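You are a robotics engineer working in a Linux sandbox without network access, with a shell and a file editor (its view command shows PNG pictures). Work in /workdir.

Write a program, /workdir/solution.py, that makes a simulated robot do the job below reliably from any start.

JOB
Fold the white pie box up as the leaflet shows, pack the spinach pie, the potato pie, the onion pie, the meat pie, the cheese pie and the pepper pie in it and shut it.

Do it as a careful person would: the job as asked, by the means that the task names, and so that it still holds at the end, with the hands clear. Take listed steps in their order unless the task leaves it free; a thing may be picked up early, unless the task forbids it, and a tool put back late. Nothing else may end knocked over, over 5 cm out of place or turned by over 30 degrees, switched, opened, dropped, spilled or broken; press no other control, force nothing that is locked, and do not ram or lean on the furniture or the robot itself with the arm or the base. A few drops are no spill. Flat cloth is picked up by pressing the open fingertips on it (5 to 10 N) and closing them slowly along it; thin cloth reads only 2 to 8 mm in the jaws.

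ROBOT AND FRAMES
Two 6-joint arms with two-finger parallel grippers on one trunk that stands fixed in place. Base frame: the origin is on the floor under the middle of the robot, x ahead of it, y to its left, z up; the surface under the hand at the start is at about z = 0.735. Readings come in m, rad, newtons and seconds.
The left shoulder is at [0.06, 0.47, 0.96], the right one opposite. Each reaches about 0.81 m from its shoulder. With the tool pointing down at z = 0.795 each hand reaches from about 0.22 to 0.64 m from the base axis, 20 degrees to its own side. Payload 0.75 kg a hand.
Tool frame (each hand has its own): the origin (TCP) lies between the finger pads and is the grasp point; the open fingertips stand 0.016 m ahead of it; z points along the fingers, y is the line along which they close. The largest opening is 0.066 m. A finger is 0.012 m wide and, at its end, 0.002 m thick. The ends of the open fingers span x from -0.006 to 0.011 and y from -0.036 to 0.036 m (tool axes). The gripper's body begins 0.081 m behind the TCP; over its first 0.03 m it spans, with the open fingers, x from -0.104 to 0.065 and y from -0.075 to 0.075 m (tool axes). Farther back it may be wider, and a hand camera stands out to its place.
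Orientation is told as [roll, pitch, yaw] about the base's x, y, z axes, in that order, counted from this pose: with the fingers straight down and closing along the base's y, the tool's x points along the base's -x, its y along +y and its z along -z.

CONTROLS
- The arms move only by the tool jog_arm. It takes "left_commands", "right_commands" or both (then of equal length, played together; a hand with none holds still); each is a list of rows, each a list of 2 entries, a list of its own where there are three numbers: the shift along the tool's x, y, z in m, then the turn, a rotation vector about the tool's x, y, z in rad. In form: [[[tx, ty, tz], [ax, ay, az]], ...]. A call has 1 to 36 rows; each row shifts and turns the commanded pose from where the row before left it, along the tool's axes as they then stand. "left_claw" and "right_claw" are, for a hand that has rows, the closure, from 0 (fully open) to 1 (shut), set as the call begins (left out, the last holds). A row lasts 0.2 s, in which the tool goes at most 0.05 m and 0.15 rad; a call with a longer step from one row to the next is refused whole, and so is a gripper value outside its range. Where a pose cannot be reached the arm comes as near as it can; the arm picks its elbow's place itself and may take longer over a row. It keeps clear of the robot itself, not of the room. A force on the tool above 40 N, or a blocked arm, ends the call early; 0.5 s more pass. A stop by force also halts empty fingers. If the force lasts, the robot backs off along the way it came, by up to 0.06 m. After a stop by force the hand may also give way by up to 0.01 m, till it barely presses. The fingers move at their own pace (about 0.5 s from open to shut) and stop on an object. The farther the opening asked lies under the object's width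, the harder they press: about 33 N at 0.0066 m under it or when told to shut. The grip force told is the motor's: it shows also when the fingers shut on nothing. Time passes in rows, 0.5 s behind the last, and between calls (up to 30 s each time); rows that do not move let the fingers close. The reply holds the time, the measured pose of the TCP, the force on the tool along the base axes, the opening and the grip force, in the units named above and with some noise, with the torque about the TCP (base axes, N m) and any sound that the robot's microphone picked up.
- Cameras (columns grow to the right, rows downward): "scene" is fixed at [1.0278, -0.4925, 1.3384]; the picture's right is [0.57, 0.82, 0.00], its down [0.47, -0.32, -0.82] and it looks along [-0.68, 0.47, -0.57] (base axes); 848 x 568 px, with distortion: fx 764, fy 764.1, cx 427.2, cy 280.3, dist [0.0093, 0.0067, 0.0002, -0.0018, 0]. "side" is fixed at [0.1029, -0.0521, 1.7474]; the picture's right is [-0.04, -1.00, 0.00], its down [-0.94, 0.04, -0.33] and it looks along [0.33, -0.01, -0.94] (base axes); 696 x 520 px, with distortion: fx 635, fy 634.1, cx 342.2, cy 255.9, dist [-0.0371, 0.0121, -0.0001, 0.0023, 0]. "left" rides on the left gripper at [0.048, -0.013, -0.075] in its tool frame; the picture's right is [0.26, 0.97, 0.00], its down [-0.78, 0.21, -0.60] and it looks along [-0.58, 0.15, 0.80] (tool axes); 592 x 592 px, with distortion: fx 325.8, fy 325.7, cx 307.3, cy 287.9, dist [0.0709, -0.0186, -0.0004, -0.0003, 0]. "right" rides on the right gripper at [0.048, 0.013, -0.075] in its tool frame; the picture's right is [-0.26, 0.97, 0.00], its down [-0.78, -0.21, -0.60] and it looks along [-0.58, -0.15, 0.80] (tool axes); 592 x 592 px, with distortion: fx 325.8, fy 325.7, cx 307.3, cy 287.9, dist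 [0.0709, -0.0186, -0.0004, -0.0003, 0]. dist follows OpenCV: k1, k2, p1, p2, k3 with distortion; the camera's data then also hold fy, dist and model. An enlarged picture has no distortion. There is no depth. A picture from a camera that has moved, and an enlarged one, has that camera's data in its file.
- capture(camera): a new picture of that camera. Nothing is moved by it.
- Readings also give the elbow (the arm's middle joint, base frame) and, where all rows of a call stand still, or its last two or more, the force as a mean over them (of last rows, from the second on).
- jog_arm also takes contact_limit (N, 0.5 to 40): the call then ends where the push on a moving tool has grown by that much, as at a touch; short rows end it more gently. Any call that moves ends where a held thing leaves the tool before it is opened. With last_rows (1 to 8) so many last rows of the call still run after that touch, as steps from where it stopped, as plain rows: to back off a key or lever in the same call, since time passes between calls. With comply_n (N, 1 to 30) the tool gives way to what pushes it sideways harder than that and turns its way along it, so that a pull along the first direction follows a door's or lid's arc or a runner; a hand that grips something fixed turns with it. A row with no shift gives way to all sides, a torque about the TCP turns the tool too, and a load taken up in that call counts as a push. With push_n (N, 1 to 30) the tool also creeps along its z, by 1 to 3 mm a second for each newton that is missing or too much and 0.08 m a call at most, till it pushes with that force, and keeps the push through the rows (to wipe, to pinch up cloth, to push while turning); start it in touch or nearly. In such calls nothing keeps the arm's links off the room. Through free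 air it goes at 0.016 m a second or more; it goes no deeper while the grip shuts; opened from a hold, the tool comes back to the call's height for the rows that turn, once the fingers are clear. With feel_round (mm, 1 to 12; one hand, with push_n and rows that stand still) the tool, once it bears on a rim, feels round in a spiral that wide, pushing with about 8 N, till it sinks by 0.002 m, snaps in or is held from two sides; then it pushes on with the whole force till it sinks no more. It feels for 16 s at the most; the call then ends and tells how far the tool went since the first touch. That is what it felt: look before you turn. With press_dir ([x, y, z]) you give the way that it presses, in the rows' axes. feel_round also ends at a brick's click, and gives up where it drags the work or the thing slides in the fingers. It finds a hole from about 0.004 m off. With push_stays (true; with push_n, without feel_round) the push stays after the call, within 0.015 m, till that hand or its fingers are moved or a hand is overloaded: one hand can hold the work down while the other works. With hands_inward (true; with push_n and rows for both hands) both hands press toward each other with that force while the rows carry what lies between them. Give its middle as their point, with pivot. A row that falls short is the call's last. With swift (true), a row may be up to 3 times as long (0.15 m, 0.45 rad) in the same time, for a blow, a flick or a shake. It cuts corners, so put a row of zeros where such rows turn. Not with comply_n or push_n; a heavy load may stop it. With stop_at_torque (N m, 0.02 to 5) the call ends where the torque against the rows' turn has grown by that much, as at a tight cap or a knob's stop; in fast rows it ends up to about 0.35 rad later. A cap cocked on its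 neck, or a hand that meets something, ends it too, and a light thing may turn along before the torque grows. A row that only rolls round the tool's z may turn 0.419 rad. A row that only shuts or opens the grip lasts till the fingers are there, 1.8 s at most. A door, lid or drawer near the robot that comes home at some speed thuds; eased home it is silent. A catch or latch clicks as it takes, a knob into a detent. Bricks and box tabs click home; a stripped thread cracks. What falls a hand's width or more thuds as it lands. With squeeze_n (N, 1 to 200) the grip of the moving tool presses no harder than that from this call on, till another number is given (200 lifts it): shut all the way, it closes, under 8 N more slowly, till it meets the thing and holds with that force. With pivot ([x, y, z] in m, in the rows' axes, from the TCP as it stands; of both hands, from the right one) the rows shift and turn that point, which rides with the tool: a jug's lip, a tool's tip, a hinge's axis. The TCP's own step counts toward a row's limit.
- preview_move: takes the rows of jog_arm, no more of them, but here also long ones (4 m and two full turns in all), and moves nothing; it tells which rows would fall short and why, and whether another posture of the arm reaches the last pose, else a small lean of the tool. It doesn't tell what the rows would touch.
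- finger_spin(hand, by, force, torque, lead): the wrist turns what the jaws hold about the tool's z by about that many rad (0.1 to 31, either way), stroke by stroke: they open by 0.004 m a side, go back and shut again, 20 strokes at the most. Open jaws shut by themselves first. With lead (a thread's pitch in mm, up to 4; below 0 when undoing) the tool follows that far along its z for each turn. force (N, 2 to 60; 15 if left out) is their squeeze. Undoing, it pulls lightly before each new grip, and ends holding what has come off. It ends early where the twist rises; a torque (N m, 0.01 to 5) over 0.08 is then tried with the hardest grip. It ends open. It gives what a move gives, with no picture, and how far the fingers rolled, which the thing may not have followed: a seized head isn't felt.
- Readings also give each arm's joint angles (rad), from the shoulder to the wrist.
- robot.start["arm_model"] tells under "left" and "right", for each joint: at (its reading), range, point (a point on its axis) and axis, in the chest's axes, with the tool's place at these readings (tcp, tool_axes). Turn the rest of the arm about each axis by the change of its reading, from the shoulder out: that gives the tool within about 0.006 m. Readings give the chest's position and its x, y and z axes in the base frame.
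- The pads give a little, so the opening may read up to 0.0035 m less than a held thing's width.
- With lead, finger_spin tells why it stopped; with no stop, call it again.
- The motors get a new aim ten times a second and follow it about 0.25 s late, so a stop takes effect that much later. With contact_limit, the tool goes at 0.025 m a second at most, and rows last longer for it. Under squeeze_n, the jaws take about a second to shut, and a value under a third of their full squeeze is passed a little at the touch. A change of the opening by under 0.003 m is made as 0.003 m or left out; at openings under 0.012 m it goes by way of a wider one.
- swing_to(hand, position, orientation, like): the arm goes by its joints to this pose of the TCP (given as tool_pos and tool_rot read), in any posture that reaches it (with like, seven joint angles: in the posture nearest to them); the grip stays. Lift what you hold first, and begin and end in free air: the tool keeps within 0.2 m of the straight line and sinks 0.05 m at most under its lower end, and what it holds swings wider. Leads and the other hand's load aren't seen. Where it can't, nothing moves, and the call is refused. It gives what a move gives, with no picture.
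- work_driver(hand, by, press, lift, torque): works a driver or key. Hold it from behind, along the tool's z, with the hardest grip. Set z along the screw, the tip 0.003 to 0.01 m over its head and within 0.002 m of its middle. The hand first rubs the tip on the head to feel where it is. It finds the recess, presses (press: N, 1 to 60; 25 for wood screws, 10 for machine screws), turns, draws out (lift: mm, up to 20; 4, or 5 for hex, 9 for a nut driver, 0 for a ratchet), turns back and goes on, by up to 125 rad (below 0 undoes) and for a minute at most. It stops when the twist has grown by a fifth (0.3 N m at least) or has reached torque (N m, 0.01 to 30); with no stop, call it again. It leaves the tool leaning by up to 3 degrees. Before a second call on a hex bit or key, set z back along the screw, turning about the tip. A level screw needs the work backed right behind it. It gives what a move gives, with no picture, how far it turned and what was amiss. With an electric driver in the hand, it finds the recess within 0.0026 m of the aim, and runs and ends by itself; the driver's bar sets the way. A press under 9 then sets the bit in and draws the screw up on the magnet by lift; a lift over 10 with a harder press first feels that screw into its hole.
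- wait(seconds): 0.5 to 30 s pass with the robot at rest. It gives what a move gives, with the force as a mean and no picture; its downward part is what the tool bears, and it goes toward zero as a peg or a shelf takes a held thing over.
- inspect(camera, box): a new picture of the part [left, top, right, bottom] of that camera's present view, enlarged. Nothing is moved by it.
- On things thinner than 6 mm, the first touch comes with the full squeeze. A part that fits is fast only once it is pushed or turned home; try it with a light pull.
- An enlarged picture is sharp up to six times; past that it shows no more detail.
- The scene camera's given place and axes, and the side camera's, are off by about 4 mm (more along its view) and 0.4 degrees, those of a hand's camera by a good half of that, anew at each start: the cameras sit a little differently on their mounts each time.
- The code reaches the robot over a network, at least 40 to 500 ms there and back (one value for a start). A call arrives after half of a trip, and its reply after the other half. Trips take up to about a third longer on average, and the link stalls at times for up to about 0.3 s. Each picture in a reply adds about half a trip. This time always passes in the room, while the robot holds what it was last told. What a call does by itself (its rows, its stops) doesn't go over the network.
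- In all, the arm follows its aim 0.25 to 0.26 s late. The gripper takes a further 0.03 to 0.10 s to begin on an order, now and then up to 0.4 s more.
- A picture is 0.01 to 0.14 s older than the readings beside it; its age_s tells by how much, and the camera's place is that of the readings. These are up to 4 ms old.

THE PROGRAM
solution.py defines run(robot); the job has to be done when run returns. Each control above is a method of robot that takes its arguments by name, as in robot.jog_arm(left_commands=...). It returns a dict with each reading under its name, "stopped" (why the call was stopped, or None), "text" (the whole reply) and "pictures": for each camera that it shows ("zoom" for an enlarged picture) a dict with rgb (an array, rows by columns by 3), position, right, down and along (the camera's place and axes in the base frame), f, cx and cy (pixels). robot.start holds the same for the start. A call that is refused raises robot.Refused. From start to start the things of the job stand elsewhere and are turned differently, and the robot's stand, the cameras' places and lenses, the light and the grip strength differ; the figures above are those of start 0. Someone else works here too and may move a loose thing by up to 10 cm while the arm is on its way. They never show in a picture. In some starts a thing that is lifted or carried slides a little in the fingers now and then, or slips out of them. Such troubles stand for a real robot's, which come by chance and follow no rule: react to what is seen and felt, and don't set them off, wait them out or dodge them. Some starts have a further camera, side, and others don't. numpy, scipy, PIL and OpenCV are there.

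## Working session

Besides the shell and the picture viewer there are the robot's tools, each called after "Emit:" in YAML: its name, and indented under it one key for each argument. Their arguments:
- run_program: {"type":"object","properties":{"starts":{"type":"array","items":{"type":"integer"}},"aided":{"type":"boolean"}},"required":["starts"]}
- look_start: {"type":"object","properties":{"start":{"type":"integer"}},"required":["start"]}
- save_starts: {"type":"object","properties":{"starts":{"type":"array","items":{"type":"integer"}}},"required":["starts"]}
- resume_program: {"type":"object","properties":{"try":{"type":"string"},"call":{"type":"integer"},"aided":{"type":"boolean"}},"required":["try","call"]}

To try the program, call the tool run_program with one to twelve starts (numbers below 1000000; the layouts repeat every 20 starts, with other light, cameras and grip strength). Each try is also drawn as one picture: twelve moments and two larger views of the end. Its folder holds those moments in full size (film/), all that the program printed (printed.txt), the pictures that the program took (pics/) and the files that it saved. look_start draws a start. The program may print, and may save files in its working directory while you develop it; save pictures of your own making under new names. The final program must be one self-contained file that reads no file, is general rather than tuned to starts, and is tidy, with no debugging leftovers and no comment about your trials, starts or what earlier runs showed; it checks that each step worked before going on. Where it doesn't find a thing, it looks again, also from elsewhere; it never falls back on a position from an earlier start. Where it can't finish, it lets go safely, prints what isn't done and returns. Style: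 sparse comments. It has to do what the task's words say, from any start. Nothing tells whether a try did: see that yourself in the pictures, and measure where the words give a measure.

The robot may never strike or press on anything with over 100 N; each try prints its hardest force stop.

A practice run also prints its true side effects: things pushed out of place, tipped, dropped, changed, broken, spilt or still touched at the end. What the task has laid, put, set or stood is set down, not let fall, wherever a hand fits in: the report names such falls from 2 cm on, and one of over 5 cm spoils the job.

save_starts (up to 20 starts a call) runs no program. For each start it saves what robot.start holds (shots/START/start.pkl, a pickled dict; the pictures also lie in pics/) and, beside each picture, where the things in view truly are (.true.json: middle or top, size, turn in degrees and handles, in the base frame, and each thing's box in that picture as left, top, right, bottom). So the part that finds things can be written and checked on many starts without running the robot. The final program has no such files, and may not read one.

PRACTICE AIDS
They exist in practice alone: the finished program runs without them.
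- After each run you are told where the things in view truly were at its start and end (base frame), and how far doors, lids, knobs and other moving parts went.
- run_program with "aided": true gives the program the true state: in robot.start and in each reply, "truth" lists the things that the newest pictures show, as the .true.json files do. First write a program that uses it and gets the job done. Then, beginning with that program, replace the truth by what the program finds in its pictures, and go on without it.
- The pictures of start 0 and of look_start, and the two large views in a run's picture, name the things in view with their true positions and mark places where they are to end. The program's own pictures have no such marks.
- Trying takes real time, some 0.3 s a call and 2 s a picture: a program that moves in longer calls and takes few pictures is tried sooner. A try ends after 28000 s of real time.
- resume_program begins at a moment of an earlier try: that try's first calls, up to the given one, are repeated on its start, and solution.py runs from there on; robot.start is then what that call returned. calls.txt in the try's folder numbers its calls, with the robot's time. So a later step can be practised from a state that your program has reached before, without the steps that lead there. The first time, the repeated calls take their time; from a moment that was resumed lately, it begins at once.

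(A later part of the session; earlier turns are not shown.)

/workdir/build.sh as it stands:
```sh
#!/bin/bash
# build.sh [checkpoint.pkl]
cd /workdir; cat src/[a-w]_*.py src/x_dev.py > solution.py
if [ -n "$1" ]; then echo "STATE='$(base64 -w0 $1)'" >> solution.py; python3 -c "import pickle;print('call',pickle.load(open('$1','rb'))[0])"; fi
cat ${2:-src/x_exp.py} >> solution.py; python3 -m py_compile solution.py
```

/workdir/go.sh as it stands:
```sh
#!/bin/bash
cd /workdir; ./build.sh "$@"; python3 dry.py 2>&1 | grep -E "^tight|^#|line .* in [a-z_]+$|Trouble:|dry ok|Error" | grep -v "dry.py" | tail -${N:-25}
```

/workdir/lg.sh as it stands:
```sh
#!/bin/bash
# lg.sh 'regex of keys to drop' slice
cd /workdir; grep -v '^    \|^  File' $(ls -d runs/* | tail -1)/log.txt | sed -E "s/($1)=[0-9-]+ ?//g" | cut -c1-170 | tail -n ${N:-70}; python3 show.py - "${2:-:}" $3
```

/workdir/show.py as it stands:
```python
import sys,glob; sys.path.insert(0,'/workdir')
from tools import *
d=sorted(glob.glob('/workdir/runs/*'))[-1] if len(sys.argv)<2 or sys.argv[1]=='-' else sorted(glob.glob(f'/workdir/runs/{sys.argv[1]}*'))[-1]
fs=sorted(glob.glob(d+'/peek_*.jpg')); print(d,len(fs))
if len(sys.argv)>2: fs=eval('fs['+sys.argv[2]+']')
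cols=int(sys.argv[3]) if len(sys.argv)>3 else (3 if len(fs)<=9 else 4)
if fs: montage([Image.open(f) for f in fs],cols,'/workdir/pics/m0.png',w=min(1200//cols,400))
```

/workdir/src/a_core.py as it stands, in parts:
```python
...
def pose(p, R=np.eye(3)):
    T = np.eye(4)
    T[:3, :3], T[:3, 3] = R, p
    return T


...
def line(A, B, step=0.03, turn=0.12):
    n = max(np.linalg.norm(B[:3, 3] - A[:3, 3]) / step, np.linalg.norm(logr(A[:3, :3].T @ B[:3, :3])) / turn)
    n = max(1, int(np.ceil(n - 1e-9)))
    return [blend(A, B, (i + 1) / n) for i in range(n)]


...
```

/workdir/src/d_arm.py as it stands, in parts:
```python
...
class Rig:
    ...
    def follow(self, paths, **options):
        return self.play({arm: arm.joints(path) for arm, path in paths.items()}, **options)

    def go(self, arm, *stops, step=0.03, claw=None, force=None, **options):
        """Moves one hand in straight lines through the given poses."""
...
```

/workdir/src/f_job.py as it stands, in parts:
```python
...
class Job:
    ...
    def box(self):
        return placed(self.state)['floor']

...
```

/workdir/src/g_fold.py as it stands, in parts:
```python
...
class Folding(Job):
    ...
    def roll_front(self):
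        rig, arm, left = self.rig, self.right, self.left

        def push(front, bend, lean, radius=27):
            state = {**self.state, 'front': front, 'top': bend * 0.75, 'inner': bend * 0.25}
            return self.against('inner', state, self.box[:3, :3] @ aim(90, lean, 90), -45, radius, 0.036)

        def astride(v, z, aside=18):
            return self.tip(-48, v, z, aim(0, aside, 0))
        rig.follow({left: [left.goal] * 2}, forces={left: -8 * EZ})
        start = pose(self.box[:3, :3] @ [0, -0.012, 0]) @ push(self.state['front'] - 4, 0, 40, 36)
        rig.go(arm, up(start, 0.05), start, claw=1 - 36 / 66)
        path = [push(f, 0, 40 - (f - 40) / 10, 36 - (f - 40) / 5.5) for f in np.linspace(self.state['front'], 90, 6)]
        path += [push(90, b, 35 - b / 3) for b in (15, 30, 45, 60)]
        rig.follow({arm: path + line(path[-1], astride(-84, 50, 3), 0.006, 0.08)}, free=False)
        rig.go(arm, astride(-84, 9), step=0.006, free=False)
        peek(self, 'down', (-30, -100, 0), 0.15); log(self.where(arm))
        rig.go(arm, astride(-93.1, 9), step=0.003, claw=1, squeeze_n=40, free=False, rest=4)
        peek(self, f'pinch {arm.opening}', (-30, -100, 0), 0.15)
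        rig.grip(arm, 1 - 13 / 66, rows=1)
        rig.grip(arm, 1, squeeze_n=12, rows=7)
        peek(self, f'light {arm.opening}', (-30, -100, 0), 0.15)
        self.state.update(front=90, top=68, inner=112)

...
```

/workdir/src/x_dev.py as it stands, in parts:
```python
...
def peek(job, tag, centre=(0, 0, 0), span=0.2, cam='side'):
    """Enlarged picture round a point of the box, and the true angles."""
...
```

View /workdir/pics/m0.png

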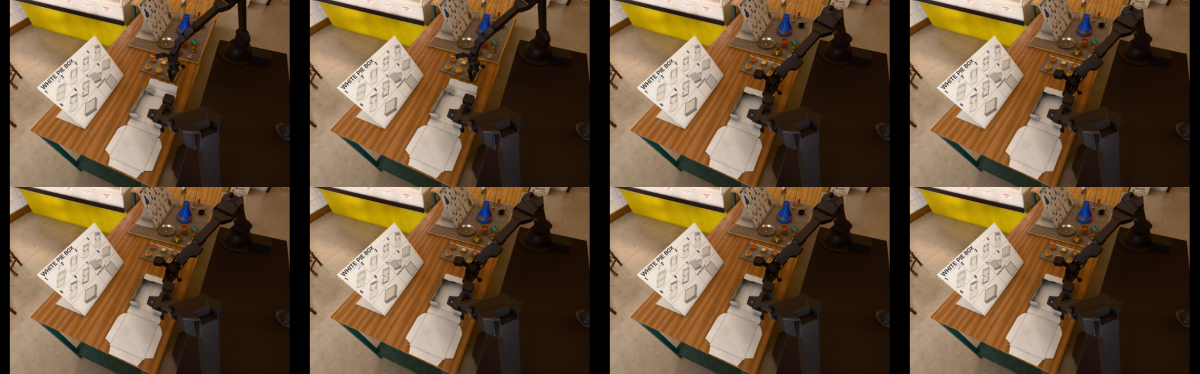

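```bash
cd /workdir && python3 - <<'EOF'
s=open('src/g_fold.py').read()
s=s.replace("def push(front, bend, lean, radius=27):","def push(front, bend, lean, radius):").replace("-45, radius, 0.036)","-45, radius, 0.04)")
a=s.index("        start = pose(self.box[:3, :3] @ [0, -0.012, 0])"); b=s.index("        peek(self, 'down'")
s=s[:a]+'''        start = pose(self.box[:3, :3] @ [0, -0.012, 0]) @ push(self.state['front'] - 4, 0, 40, 21)
        rig.go(arm, pose([0, -0.02, 0.05]) @ start, start, claw=1 - 40 / 66)
        path = [push(f, 0, 40 - 5 * s, 21 + 2 * s) for f, s in np.linspace((self.state['front'], 0), (90, 1), 7)]
        path += [push(90, b, 35 - b / 3, 23 + b / 60) for b in (15, 30, 45, 60)]
        rig.follow({arm: path + line(path[-1], astride(-85, 50, 3), 0.006, 0.08)}, free=False)
        peek(self, 'over', (-30, -100, 0), 0.15)
        rig.go(arm, astride(-86, 9), step=0.006, free=False)
'''+s[b:]
open('src/g_fold.py','w').write(s)
EOF
./go.sh runs/046_start13/ck_e.pkl
```

```text
call 142
tight roll_front:920 experiment:1279 {'rtray': -1}
tight roll_front:923 experiment:1279 {'rtray': 10}
tight take:751 bend_flaps:976 {'lstand': 10}
tight take:754 bend_flaps:976 {'lstand': 9}
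tight push_lid:1029 raise_lid:1042 {'lbox': -23}
tight shut:1053 experiment:1289 {'rtray': 7}
dry ok 120 calls 817 rows
```

Emit:
resume_program:
  try: "046_start13"
  call: 142
  aided: true

```text
start 13: the program ran to its end; ended at 532 s after 143 calls; force stops 1, the hardest at 62 N; side effects: none; picture: runs/071_start13/film.png
truly, at the start (base frame, m): white pie box middle [0.437, 0.024, 0.736], turned -1.0 degrees; spinach pie middle [0.407, -0.229, 0.75], turned -99.0 degrees; white pie box inside top [0.437, 0.026, 0.738], turned -1.0 degrees; potato pie middle [0.487, -0.234, 0.75], turned -90.0 degrees; onion pie middle [0.567, -0.239, 0.75], turned -81.0 degrees; meat pie middle [0.406, -0.31, 0.75], turned -99.0 degrees; cheese pie middle [0.486, -0.314, 0.75], turned -90.0 degrees; pepper pie middle [0.566, -0.319, 0.75], turned -81.0 degrees; pierced wind cover middle [0.432, -0.455, 0.77], turned -90.0 degrees; baking tray middle [0.488, -0.274, 0.739], turned -93.0 degrees; bowl grommet middle [0.337, -0.45, 0.755], turned -90.0 degrees; brass shaft sleeve middle [0.332, -0.53, 0.775], turned -90.0 degrees; clay pipe bowl middle [0.412, -0.555, 0.772], turned -90.0 degrees; white pie box inner wall middle [0.433, -0.143, 0.736], turned to 0.0 degrees (shut 90.0, open 0.0); white pie box left side middle [0.323, 0.027, 0.736], turned to 0.0 degrees (shut 90.0, open 0.0); white pie box wall top middle [0.433, -0.119, 0.736], turned to 0.0 degrees (shut 90.0, open 0.0)
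truly, at the end (base frame, m): white pie box middle [0.414, 0.002, 0.737], turned -1.0 degrees; spinach pie middle [0.407, -0.229, 0.75], turned -99.0 degrees; white pie box inside top [0.414, 0.004, 0.738], turned -1.0 degrees; potato pie middle [0.487, -0.234, 0.75], turned -90.0 degrees; onion pie middle [0.567, -0.239, 0.75], turned -81.0 degrees; meat pie middle [0.406, -0.31, 0.75], turned -99.0 degrees; cheese pie middle [0.486, -0.314, 0.75], turned -90.0 degrees; pepper pie middle [0.566, -0.319, 0.75], turned -81.0 degrees; white pie box front wall middle [0.412, -0.095, 0.758], turned to 89.4 degrees (shut 90.0, open 0.0); white pie box wall top middle [0.412, -0.091, 0.78], turned to 79.3 degrees (shut 90.0, open 0.0); white pie box inner wall middle [0.412, -0.087, 0.76], turned to 99.6 degrees (shut 90.0, open 0.0); white pie box lid flap middle [0.42, 0.322, 0.753], turned to 100.2 degrees (shut 90.0, open 0.0); white pie box right front ear middle [0.477, -0.092, 0.759], turned to 89.5 degrees (shut 90.0, open 0.0); white pie box left front ear middle [0.347, -0.09, 0.759], turned to 89.5 degrees (shut 90.0, open 0.0); white pie box lid middle [0.418, 0.234, 0.736], turned to 0.0 degrees (shut 90.0, open 0.0); white pie box right lid wing middle [0.502, 0.235, 0.753], turned to 100.7 degrees (shut 90.0, open 0.0)
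truly, parts that move: white pie box inner wall turns from 90 (shut) to 0 (open) degrees: 0 at the start, 0 to 110.7 on the way, 99.6 at the end; white pie box left side turns from 90 (shut) to 0 (open) degrees: 0 at the start, 0 to 90.5 on the way, 88.5 at the end; white pie box wall top turns from 90 (shut) to 0 (open) degrees: 0 at the start, 0 to 86.4 on the way, 79.3 at the end; white pie box left back ear turns from 90 (shut) to 0 (open) degrees: 91.1 at the start, 91 to 91.1 on the way, 91 at the end; white pie box left front ear turns from 90 (shut) to 0 (open) degrees: 86.8 at the start, 86.5 to 106.6 on the way, 89.5 at the end; white pie box front wall turns from 90 (shut) to 0 (open) degrees: 41.4 at the start, 41.4 to 91.4 on the way, 89.4 at the end; white pie box back wall turns from 90 (shut) to 0 (open) degrees: 0 at the start, -4.4 to 1.6 on the way, -0 at the end; white pie box right front ear turns from 90 (shut) to 0 (open) degrees: 82.4 at the start, 82.4 to 99.6 on the way, 89.5 at the end
EXC
```

```bash
cd /workdir && ./lg.sh 'heel.|ear.' -16:
```

```text
@ 146 over side-=90 inner=19 top=54 front=91 x=411.0 y=59.0 yaw=0.0 z -2 tilt 0
@ 148 down side-=90 inner=62 top=86 front=88 x=411.0 y=59.0 yaw=0.0 z -2 tilt 0
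[-47.7 -84.7  12. ]
@ 150 pinch 0.0081 side-=90 inner=111 top=69 front=90 x=411.0 y=60.0 yaw=0.0 z -2 tilt 0
@ 153 light 0.0084 side-=90 inner=110 top=70 front=90 x=410.0 y=59.0 yaw=0.0 z -2 tilt 0
look 157 pinched x=411.0 y=57.0 yaw=0.0 front=90 top=70 inner=110 side+=88 side-=90 0
@ 164 push 8 0.0084 20.9 [-48.6 -97.2  11.7] [ 39.5 -99.5  45.8] side-=90 inner=108 top=72 front=90 side+=88 x=410.0 y=55.0 yaw=0.8 z 1 tilt 0
# 165 ['heard: click, click']
@ 166 push 15 0.0084 20.8 [-48.3 -97.   10.6] [ 39.4 -99.1  44.9] side-=90 inner=100 top=80 front=90 side+=89 x=410.0 y=55.0 yaw=0.8 z 1 tilt 0
@ 171 off side-=90 inner=100 top=79 front=89 side+=89 x=410.0 y=2.0 yaw=0.3 z 1 tilt 0
CHECKPOINT g 171
look 174 take ('side', -1) x=410.0 y=2.0 yaw=0.3 front=89 top=79 inner=100 side+=89 side-=90 0
take ('side', -1) 0.0017
@ 178 pitched side-=90 inner=100 back=-2 x=441.0 y=-3.0 yaw=0.0 z 3 tilt 14
look 181 take ('wing', -1) x=441.0 y=-3.0 yaw=0.0 back=-2 front=89 top=79 inner=100 side+=89 side-=90 pitch=-14 6
take ('wing', -1) 0.0017
@ 189 off side-=88 back=-4 wing-=56 x=441.0 y=0.0 yaw=0.0 z 7 tilt 13
look 192 take ('wing', 1) x=391.0 y=-4.0 yaw=0.0 back=-4 front=89 top=79 inner=100 wing-=56 side+=89 side-=88 pitch=-12 7
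take ('wing', 1) 0.002
@ 200 off side-=89 inner=100 back=-2 wing+=57 x=393.0 y=-6.0 yaw=0.0 z 4 tilt 10
look 203 take lip x=402.0 y=-8.0 yaw=0.0 back=-2 front=89 top=79 inner=100 wing+=57 wing-=56 side+=89 side-=89 pitch=-10 13
take lip 0.0017
@ 211 off side-=88 inner=100 back=-2 lip=57 x=404.0 y=-13.0 yaw=0.0 z -1 tilt 8
look 217 take ('side', -1) x=392.0 y=-15.0 yaw=0.0 lip=57 front=89 top=79 inner=100 wing+=57 wing-=56 side+=89 side-=88 0
take ('side', -1) 0.0017
look 222 flap x=394.0 y=-13.0 yaw=0.0 lip=57 front=89 top=79 inner=100 wing+=57 wing-=56 side+=89 side-=88 0
@ 232 flat side-=88 inner=100 top=79 front=89 lip=57 wing-=165 x=394.0 y=-12.0 yaw=0.0 z -2 tilt 0
look 238 flap x=396.0 y=-13.0 yaw=-0.8 lip=57 front=89 top=79 inner=100 wing+=57 wing-=98 side+=89 side-=88 0
@ 248 flat side-=88 inner=100 top=79 front=89 lip=56 wing+=171 x=394.0 y=-11.0 yaw=0.3 z -2 tilt 0
look 254 flap x=394.0 y=-10.0 yaw=0.8 lip=56 front=89 top=79 inner=100 wing+=101 wing-=98 side+=89 side-=88 0
@ 264 flat side-=88 inner=100 top=79 lip=169 wing-=98 wing+=101 x=394.0 y=-10.0 yaw=0.8 z -3 tilt 0
look 268 flaps x=394.0 y=-10.0 yaw=0.8 lip=100 front=89 top=79 inner=100 wing+=101 wing-=98 side+=89 side-=88 0
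CHECKPOINT i 268
@ 275 up side-=88 inner=100 top=79 front=89 x=415.0 y=1.0 yaw=-1.1 z 1 tilt 1
@ 281 off side-=88 inner=100 top=79 front=89 lip=100 wing-=98 x=414.0 y=1.0 yaw=-1.1 z 1 tilt 0
look 282 raised x=414.0 y=1.0 yaw=-1.1 lip=100 front=89 top=79 inner=100 wing+=101 wing-=98 side+=89 side-=88 0
CHECKPOINT j 282
stopped: stopped in row 5 (left hand): the force on the tool passed its limit at 62 N (the readings are from after the stop); the
Traceback (most recent call last):
<run_path>.Blocked: a hand ran into something

/workdir/runs/071_start13 16
```

```bash
cd /workdir; python3 show.py 071 "7:" 3; sed -n '268,290p' runs/071_start13/calls.txt | tr '\n' ';'; grep -A12 Traceback runs/071_start13/log.txt | grep "line"
```

```text
/workdir/runs/071_start13 16
268 496.5 s capture;269 502.6 s jog_arm;270 504.2 s jog_arm;271 507.3 s jog_arm;272 508.5 s jog_arm;273 510.5 s jog_arm;274 513.8 s jog_arm;275 513.9 s inspect;276 518.5 s wait;277 520.9 s jog_arm;278 522.6 s jog_arm;279 523.8 s jog_arm;280 525.4 s jog_arm;281 525.5 s inspect;282 525.6 s capture;283 527.9 s jog_arm;284 530.4 s jog_arm;285 531.8 s jog_arm;  File "solution.py", line 1173, in run
  File "solution.py", line 1289, in experiment
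  File "solution.py", line 1054, in shut
  File "solution.py", line 554, in go
```

View /workdir/pics/m0.png

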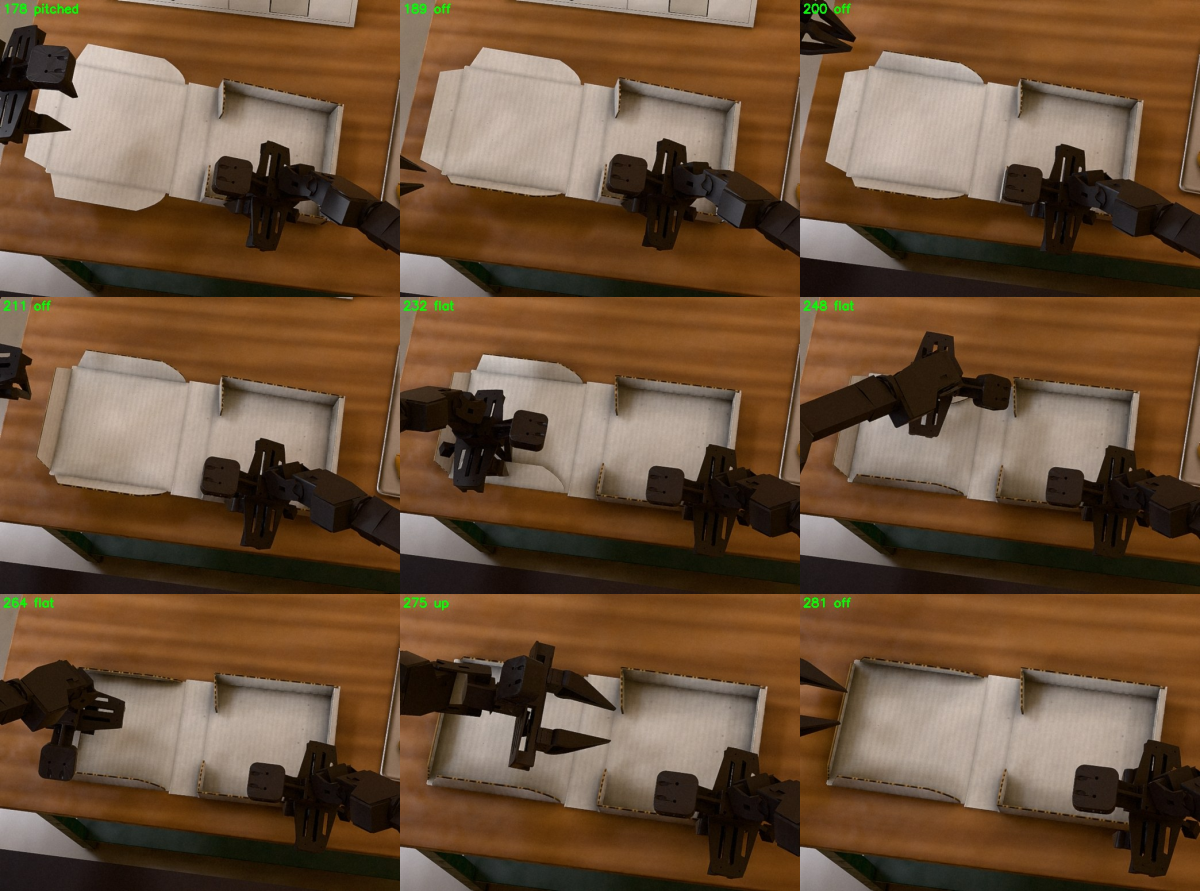

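```bash
cd /workdir && ls src runs | head -120 && wc -l src/*
```

```text
runs:
002_start2
003_start13
004_start13
004_start6
005_start0
005_start9
006_start13
007_start13
008_start13
009_start13
010_start13
011_start13
012_start13
012_start24
012_start47
013_start13
014_start13
015_start13
016_start13
017_start13
018_start13
019_start13
020_start13
021_start13
022_start13
023_start13
024_start13
025_start13
026_start13
027_start13
028_start13
029_start13
030_start13
031_start13
032_start13
033_start13
034_start13
035_start13
036_start13
037_start13
038_start13
039_start13
040_start13
041_start13
042_start13
043_start13
044_start13
045_start13
046_start13
047_start13
048_start13
049_start13
050_start13
051_start13
052_start13
053_start13
054_start13
055_start13
056_start13
057_start13
058_start13
059_start13
060_start13
061_start13
062_start13
063_start13
064_start13
065_start13
066_start13
067_start13
068_start13
069_start13
070_start13
071_start13

src:
a_core.py
b_box.py
c_see.py
d_arm.py
e_cal.py
f_job.py
g_fold.py
h_lid.py
x_dev.py
x_exp.py
x_exp1.py
x_exp2.py
x_exp3.py
x_flaps1.py
x_flaps2.py
x_fork.py
x_fric.py
  107 src/a_core.py
  154 src/b_box.py
  115 src/c_see.py
  201 src/d_arm.py
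   63 src/e_cal.py
  160 src/f_job.py
  159 src/g_fold.py
  109 src/h_lid.py
  204 src/x_dev.py
   16 src/x_exp.py
   40 src/x_exp1.py
   29 src/x_exp2.py
   14 src/x_exp3.py
   31 src/x_flaps1.py
   77 src/x_flaps2.py
   36 src/x_fork.py
   15 src/x_fric.py
 1530 total
```

```bash
cd /workdir && cat src/a_core.py src/b_box.py src/d_arm.py
```

```text
import re
from itertools import product

import numpy as np
import cv2
from scipy.optimize import least_squares
from scipy.spatial.transform import Rotation as Rot

DOWN = np.diag([-1.0, 1.0, -1.0])
TIP = 0.016
EX, EY, EZ = np.eye(3)


def rotv(v):
    return cv2.Rodrigues(np.asarray(v, float))[0]


def logr(R):
    return Rot.from_matrix(R).as_rotvec()


def unit(v):
    v = np.asarray(v, float)
    return v / np.linalg.norm(v)


def pose(p, R=np.eye(3)):
    T = np.eye(4)
    T[:3, :3], T[:3, 3] = R, p
    return T


def inv(T):
    return pose(-T[:3, :3].T @ T[:3, 3], T[:3, :3].T)


def apply(T, P):
    return np.asarray(P, float) @ T[:3, :3].T + T[:3, 3]


def turn_about(point, axis, angle):
    R = rotv(np.asarray(axis, float) * angle)
    return pose(point - R @ point, R)


def up(T, height):
    return pose(EZ * height) @ T


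def back(T, distance):
    return T @ pose(-EZ * distance)


def blend(A, B, s):
    return pose(A[:3, 3] + s * (B[:3, 3] - A[:3, 3]), A[:3, :3] @ rotv(s * logr(A[:3, :3].T @ B[:3, :3])))


def line(A, B, step=0.03, turn=0.12):
    n = max(np.linalg.norm(B[:3, 3] - A[:3, 3]) / step, np.linalg.norm(logr(A[:3, :3].T @ B[:3, :3])) / turn)
    n = max(1, int(np.ceil(n - 1e-9)))
    return [blend(A, B, (i + 1) / n) for i in range(n)]


def aim(heading, lean, roll=0.0):
    """Tool axes: fingers lean from straight down toward the heading; the camera is below them at roll 0."""
    h, l, r = np.radians([heading, lean, roll])
    return rotv(EZ * h) @ rotv(-EY * l) @ DOWN @ rotv(EZ * r)


class Chain:
    """Kinematics of one arm from the robot's own description."""

    def __init__(self, model, chest):
        keep = [0, 1, 3, 4, 5, 6]
        self.keep = keep
        self.at = np.array(model['at'])[keep]
        self.range = np.array(model['range'])[keep]
        self.point = np.array(model['point'])[keep] + chest
        self.axis = np.array([unit(model['axis'][i]) for i in keep])
        u, _, vt = np.linalg.svd(np.array(model['tool_axes']).T)
        self.home = pose(np.array(model['tcp']) + chest, u @ vt)

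    def frames(self, q):
        T, pts, axes = np.eye(4), [], []
        for p, a, d in zip(self.point, self.axis, q - self.at):
            pts.append(apply(T, p))
            axes.append(T[:3, :3] @ a)
            T = T @ turn_about(p, a, d)
        return T @ self.home, np.array(pts), np.array(axes)

    def fk(self, q):
        return self.frames(q)[0]

    def jac(self, q):
        T, pts, axes = self.frames(q)
        return T, np.vstack([np.cross(axes, T[:3, 3] - pts).T, axes.T])

    def ik(self, goal, q):
        q = np.array(q, float)
        for _ in range(60):
            T, J = self.jac(q)
            e = np.r_[goal[:3, 3] - T[:3, 3], logr(goal[:3, :3] @ T[:3, :3].T)]
            if np.abs(e).max() < 1e-4:
                break
            d = J.T @ np.linalg.solve(J @ J.T + 1e-4 * np.eye(6), e)
            q = np.clip(q + d * min(1, 0.3 / np.abs(d).max()), *self.range.T)
        return q, np.abs(e).max()


# The blank, in mm: u across it, v along it toward the lid; the origin is in the middle of the floor panel.
CARD, TABLE = 0.003, 0.735


def _mirror(points):
    return [(-u, v) for u, v in reversed(points)]


def _panels():
    def both(half):
        return half + _mirror(half)

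    panels = {
        'floor': (None, None, both([(91.5, -96.5), (91.5, 96.5)])),
        'front': ('floor', ((0, -96.5), (-1, 0)), both([(92.7, -140.5), (92.7, -96.5)])),
        'top': ('front', ((0, -139.5), (-1, 0)), both([(88.4, -146.3), (88.8, -140.5)])),
        'inner': ('top', ((0, -146.3), (-1, 0)), both([(85.5, -188.5), (88.4, -146.3)])),
        'back': ('floor', ((0, 96.5), (1, 0)), both([(91.3, 96.5), (91.3, 139.7)])),
        'lid': ('back', ((0, 139.5), (1, 0)), both([(87.6, 139.7), (87.6, 322.2)])),
        'lip': ('lid', ((0, 321.5), (1, 0)), both([(81.5, 322.2), (70.3, 356.2)])),
    }
    for s in (1, -1):
        def side(points):
            return points if s > 0 else _mirror(points)
        panels['side', s] = ('floor', ((91.5 * s, 0), (0, -s)),
                             side([(91.5, -93.5), (134.4, -93.5), (134.4, 93.5), (91.5, 93.5)]))
        panels['ear', s] = (('side', s), ((0, -93.3), (-1, 0)),
                            side([(94.8, -149.7), (122.4, -149.7), (132.3, -130.2), (132.3, -93.5), (94.8, -93.5)]))
        panels['heel', s] = (('side', s), ((0, 93.3), (1, 0)),
                             side([(94.8, 93.5), (132.3, 93.5), (132.3, 123.2), (122.2, 143), (94.8, 143)]))
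        panels['wing', s] = ('lid', ((86.5 * s, 0), (0, -s)),
                             side([(87.6, 146), (96, 149), (104.5, 156), (113, 167.3), (121.6, 183), (121.6, 302),
                                   (87.6, 315)]))
    out = {}
    for name, (parent, hinge, outline) in panels.items():
        if hinge:
            hinge = (np.r_[hinge[0], 0] / 1000, np.r_[hinge[1], 0.0])
        out[name] = (parent, hinge, np.array(outline) / 1000)
    return out


PANELS = _panels()
SLOTS = [np.array([(a, -93), (a, -88.2), (b, -88.2), (b, -93)]) / 1000 for a, b in ((32.2, 68.5), (-68.5, -32.2))]
TABS = [np.array([(a, -188.5), (a + 1.5, -191.4), (b - 1.5, -191.4), (b, -188.5)]) / 1000
        for a, b in ((32.5, 68.5), (-68.5, -32.5))]


def panel_frames(angles):
    """Each panel's pose in the box frame for fold angles in degrees."""
    frames = {}
    for name, (parent, hinge, _) in PANELS.items():
        if parent is None:
            frames[name] = np.eye(4)
        else:
            frames[name] = frames[parent] @ turn_about(*hinge, np.radians(angles.get(name, 0.0)))
    return frames


def _inside(outline, xy, margin=0.0):
    edge = np.roll(outline, -1, 0) - outline
    normal = np.c_[edge[:, 1], -edge[:, 0]] / np.linalg.norm(edge, axis=1)[:, None]
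    return (xy @ normal.T - (outline * normal).sum(1) < margin).all(1)


def _free_edges(step=0.004):
    """Points along the cut edges of each panel, with their outward normals."""
    out = {}
    for name, (_, _, outline) in PANELS.items():
        loops = [outline] + (SLOTS if name == 'floor' else TABS if name == 'inner' else [])
        pts, normals = [], []
        for loop in loops:
            for a, b in zip(loop, np.roll(loop, -1, 0)):
                length = np.linalg.norm(b - a)
                n = int(round(length / step))
                for i in range(n):
                    pts.append(a + (b - a) * (i + 0.5) / n)
                    normals.append(np.array([b[1] - a[1], a[0] - b[0]]) / length)
        pts, normals = np.array(pts), np.array(normals)
        beyond = pts + 0.0004 * normals
        joined = np.any([_inside(p[2], beyond) for p in PANELS.values()] + [_inside(t, beyond) for t in TABS], 0)
        joined &= ~np.any([_inside(s[::-1], beyond) for s in SLOTS], 0)
        out[name] = (pts, normals, ~joined)
    return out


EDGES = _free_edges()


class View:
    """One picture with its lens; T is the camera's pose as the robot gives it."""

    def __init__(self, picture):
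        self.rgb = picture['rgb']
        axes = np.c_[picture['right'], picture['down'], picture['along']]
        u, _, vt = np.linalg.svd(axes)
        self.T = pose(picture['position'], u @ vt)
        self.f = np.array([picture['f'], picture.get('fy', picture['f'])])
        self.c = np.array([picture['cx'], picture['cy']])
        dist = picture.get('dist')
        self.dist = np.zeros(5) if dist is None else np.asarray(dist, float)
        self.size = np.array(self.rgb.shape[1::-1])

    def pixels(self, P):
        """Pixels of points given in the camera's frame."""
        z = np.maximum(P[..., 2], 1e-3)
        x, y = np.clip(P[..., 0] / z, -1.3, 1.3), np.clip(P[..., 1] / z, -1.3, 1.3)
        k1, k2, p1, p2, k3 = self.dist
        r2 = x * x + y * y
        g = 1 + r2 * (k1 + r2 * (k2 + r2 * k3))
        xd = x * g + 2 * p1 * x * y + p2 * (r2 + 2 * x * x)
        yd = y * g + p1 * (r2 + 2 * y * y) + 2 * p2 * x * y
        return np.stack([xd, yd], -1) * self.f + self.c

    def rays(self, px):
        K = np.array([[self.f[0], 0, self.c[0]], [0, self.f[1], self.c[1]], [0, 0, 1]])
        xy = cv2.undistortPoints(np.asarray(px, float).reshape(-1, 1, 2), K, self.dist).reshape(-1, 2)
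        return np.c_[xy, np.ones(len(xy))]

    def within(self, px, margin=2):
        return ((px >= margin) & (px <= self.size - 1 - margin)).all(-1)


def sample(image, px):
    px = px.astype(np.float32)
    flat = px.reshape(-1, px.shape[-2], 2)
    out = cv2.remap(image, flat[..., 0], flat[..., 1], cv2.INTER_LINEAR, borderMode=cv2.BORDER_REPLICATE)
    return out.reshape(px.shape[:-1] + image.shape[2:])


CORNERS = {name: np.array([[u, v, z] for u, v in outline for z in (-CARD / 2, CARD / 2)])
           for name, (_, _, outline) in PANELS.items()}


def placed(state):
    """Each panel's pose in the room, the box resting on the table.

    A state holds x and y in m and, in degrees, yaw, roll (far side up), pitch (front up) and the folds."""
    yaw, roll, pitch = np.radians([state.get(key, 0.0) for key in ('yaw', 'roll', 'pitch')])
    T = pose([state['x'], state['y'], 0], rotv(EZ * yaw) @ rotv(-EY * roll) @ rotv(-EX * pitch))
    frames = {name: T @ F for name, F in panel_frames(state).items()}
    lowest = min(apply(F, CORNERS[name])[:, 2].min() for name, F in frames.items())
    return {name: pose(EZ * (TABLE - lowest + state.get('rise', 0.0))) @ F for name, F in frames.items()}


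def between(a, b, s):
    return {**a, **{key: a.get(key, 0.0) + s * (value - a.get(key, 0.0)) for key, value in b.items()}}


def crease(name, along=0.0):
    """A frame on a panel's crease, in the panel's own: x runs to its free edge, z out of its inner face."""
    point, axis = PANELS[name][1]
    return pose(point + np.abs(axis) * along / 1000, np.c_[np.cross(-axis, EZ), -axis, EZ])


STIFFNESS = np.array([140.0, 265.0, 260.0, 55.0, 80.0, 10.0])


# By how much a joint trails its aim: a bias, its friction, and the growth of both with the hand's reach.
LAG = np.array([[0, 2.3, 0, 0], [-8, 20, -48, 26], [0, 6.7, 0, 0], [0, 3, 0, 0], [0, 3.8, 0, 0], [0, 3, 0, 0]]) / 1000
LAG_SPREAD = np.array([[1.5, 0.6, 0, 0], [5, 1.5, 20, 4], [4, 0.7, 15, 0], [8, 0.5, 0, 0], [4, 0.6, 0, 0], [8, 0.5, 0, 0]]) / 1000


class Trouble(Exception):
    pass


class Blocked(Trouble):
    pass


class Arm:
    """One arm: its command, what it reads, where it truly is, and the friction by which it trails."""

    def __init__(self, name, start):
        self.name = name
        self.chain = Chain(start['arm_model'][name], np.array(start['chest position']))
        self.offset, self.base, self.hand = np.zeros(6), np.eye(4), np.eye(4)
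        self.lag, self.lag_cov = LAG.copy(), np.array([np.diag(s) ** 2 for s in LAG_SPREAD])
        self.heading, self.touch = np.zeros(6), TIP * EZ
        self.take(start)
        self.cmd, self.q_cmd, self.q_goal = self.read.copy(), self.q.copy(), self.q.copy()
        self.mount = inv(self.read) @ View(start['pictures'][name]).T

    def take(self, reply):
        self.read = pose(reply[self.name + '_tool_pos'],
                         Rot.from_euler('xyz', reply[self.name + '_tool_rot']).as_matrix() @ DOWN)
        self.q = self.chain.ik(self.read, np.array(reply[self.name + '_joint angles'])[self.chain.keep])[0]
        self.opening = reply[self.name + '_opening']

    def true(self, q):
        return self.base @ self.chain.fk(q + self.offset) @ self.hand

    @property
    def at(self):
        return self.true(self.q)

    @property
    def goal(self):
        return self.true(self.q_goal)

    @property
    def camera(self):
        return self.at @ self.mount

    def set_errors(self, x):
        self.offset, self.base, self.hand = x[:6], pose(x[6:9], rotv(x[9:12])), pose(x[12:15], rotv(x[15:18]))

    def solve(self, T, q):
        q, miss = self.chain.ik(inv(self.base) @ T @ inv(self.hand), q + self.offset)
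        return q - self.offset, miss

    def posture(self, T):
        """Joint angles for a pose with the elbow up and the wrist bent down; None if there are none."""
        for twist, roll in product((0.0, 1.4, -1.4), (0.0, 2.0, -2.0)):
            q, miss = self.solve(T, np.array([0.7, 0.6, 1.4, twist, 1.0, roll]))
            if miss < 0.001 and q[4] > 0:
                return q
        return None

    def joints(self, path):
        """Joint angles along a path of true poses."""
        out, q = [], self.q_goal
        for T in path:
            q, miss = self.solve(T, q)
            if miss > 0.004:
                raise Trouble(f'the {self.name} hand cannot reach {T[:3, 3].round(3).tolist()} {q.round(2).tolist()}')
            out.append(q)
        return out

    def aims(self, qs, forces):
        """Joint aims that lead each moving joint by its friction, and by the force that the fingertips are to give."""
        out = []
        for q, force in zip(qs, forces):
            self.heading = np.clip(self.heading + (q - self.q_goal) / 0.001, -1, 1)
            self.q_goal, self.force = q, np.asarray(force, float)
            T, J = self.chain.jac(q)
            give = J.T @ np.r_[force, np.cross(T[:3, :3] @ self.touch, force)] / STIFFNESS
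            if force[2] < -1:
                self.heading[1:3] = np.sign(give[1:3])
            out.append(q + (self.lag * self.lag_terms(J)).sum(1) + give)
        return out

    def lag_terms(self, J):
        reach = -J[2, 1] - 0.48
        return np.c_[np.ones(6), self.heading, np.full(6, reach), self.heading * reach]

    def learn(self, moved):
        """Updates the friction estimate after a move through free air."""
        for j, h in enumerate(self.lag_terms(self.chain.jac(self.q)[1])):
            P = self.lag_cov[j] + np.diag([LAG_SPREAD[j, 0] * 0.35, 0, 0, 0]) ** 2
            noise = 0.002 if abs(moved[j]) > 0.003 else 0.002 + self.lag[j, 1]
            gain = P @ h / (h @ P @ h + noise ** 2)
            self.lag[j] += gain * np.clip(self.q_cmd[j] - self.q[j] - h @ self.lag[j], -0.03, 0.03)
            self.lag_cov[j] = P - np.outer(gain, h @ P)


def padded(items, count):
    return items + [items[-1]] * (count - len(items))


class Rig:
    """Both arms, moved in true poses."""

    def __init__(self, robot):
        self.robot = robot
        self.left, self.right = Arm('left', robot.start), Arm('right', robot.start)
        self.arms = (self.left, self.right)
        self.reply = robot.start

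    def take(self, reply):
        self.reply = reply
        for arm in self.arms:
            arm.take(reply)

    def play(self, joints, claws=None, forces=None, free=True, rest=1, **options):
        """Plays lists of joint angles, one a row, for one arm or both."""
        count = max(len(qs) for qs in joints.values()) + rest
        aims, before = {}, {arm: arm.q for arm in joints}
        for arm, qs in joints.items():
            push = list(np.reshape((forces or {}).get(arm, np.zeros(3)), (-1, 3)))
            aims[arm] = arm.aims(padded(qs, count), padded(push, count))
        options.update({arm.name + '_claw': float(c) for arm, c in (claws or {}).items()})
        waiting = [{arm: aims[arm][i] for arm in joints} for i in range(count)]
        for _ in range(20):
            waiting = self.send(waiting, options)
            if not waiting:
                break
        if free and not forces:
            for arm in joints:
                arm.learn(arm.q - before[arm])

    def send(self, waiting, options):
        """Sends one call's worth of joint aims and gives back those that are still to be played."""
        last, steps = {arm: arm.q_cmd for arm in waiting[0]}, []
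        for aim_ in waiting:
            jumps = [inv(arm.chain.fk(last[arm])) @ arm.chain.fk(q) for arm, q in aim_.items()]
            parts = max(len(line(np.eye(4), D, 0.043, 0.13)) for D in jumps)
            steps += [{arm: last[arm] + (q - last[arm]) * (k + 1) / parts for arm, q in aim_.items()} for k in range(parts)]
            last = aim_
        rows, poses = {}, {}
        for arm in last:
            poses[arm] = [arm.cmd] + [arm.chain.fk(step[arm]) for step in steps[:36]]
            moves = [inv(A) @ B for A, B in zip(poses[arm], poses[arm][1:])]
            rows[arm.name + '_commands'] = [[D[:3, 3].tolist(), logr(D[:3, :3]).tolist()] for D in moves]
        self.take(self.robot.jog_arm(**rows, **options))
        stopped = str(self.reply['stopped'] or '')
        if 'out of reach' in self.reply['text']:
            log('short:', [l for l in self.reply['text'].splitlines() if 'out of reach' in l])
        for arm in last:
            arm.cmd, arm.q_cmd = (arm.read.copy(), arm.q.copy()) if stopped else (poses[arm][-1], steps[:36][-1][arm])
        if not stopped:
            return steps[36:]
        log('stopped:', stopped[:120])
        if 'left the tool' in stopped:
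            row = re.search(r'row (\d+)', stopped)
            return steps[min(int(row.group(1)) if row else 1, len(steps)) - 1:]
        for arm in last:
            arm.q_goal = arm.q.copy()
        raise Blocked('a hand ran into something')

    def follow(self, paths, **options):
        return self.play({arm: arm.joints(path) for arm, path in paths.items()}, **options)

    def go(self, arm, *stops, step=0.03, claw=None, force=None, **options):
        """Moves one hand in straight lines through the given poses."""
        path, T = [], arm.goal
        for stop in stops:
            path += line(T, stop, step, min(0.12, step * 8))
            T = stop
        return self.follow({arm: path}, claws=None if claw is None else {arm: claw},
                           forces=None if force is None else {arm: force}, **options)

    def swing(self, goals, claws=None, rest=1):
        """Moves hands to poses by their joints; for free air."""
        ends = {arm: arm.posture(T) for arm, T in goals.items()}
        for arm, q in ends.items():
            if q is None:
                raise Trouble(f'the {arm.name} hand cannot reach {np.round(goals[arm][:3, 3], 3)}')
        n = max(int(np.max(np.abs(q - arm.q_goal) / [0.06, 0.06, 0.08, 0.12, 0.12, 0.12])) + 1 for arm, q in ends.items())
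        return self.play({arm: list(np.linspace(arm.q_goal, q, n + 1)[1:]) for arm, q in ends.items()}, claws, rest=rest)

    def settle(self, arm, T, within=0.0012, tries=3):
        for _ in range(tries):
            if np.linalg.norm(arm.at[:3, 3] - T[:3, 3]) < within:
                break
            arm.q_goal = arm.q.copy()
            self.go(arm, T, step=0.01)

    def grip(self, arm, claw, rows=3, **options):
        return self.play({arm: [arm.q_goal] * rows}, claws={arm: claw}, free=False, rest=0, **options)

    def picture(self, name):
        return View(self.robot.capture(camera=name)['pictures'][name])
```

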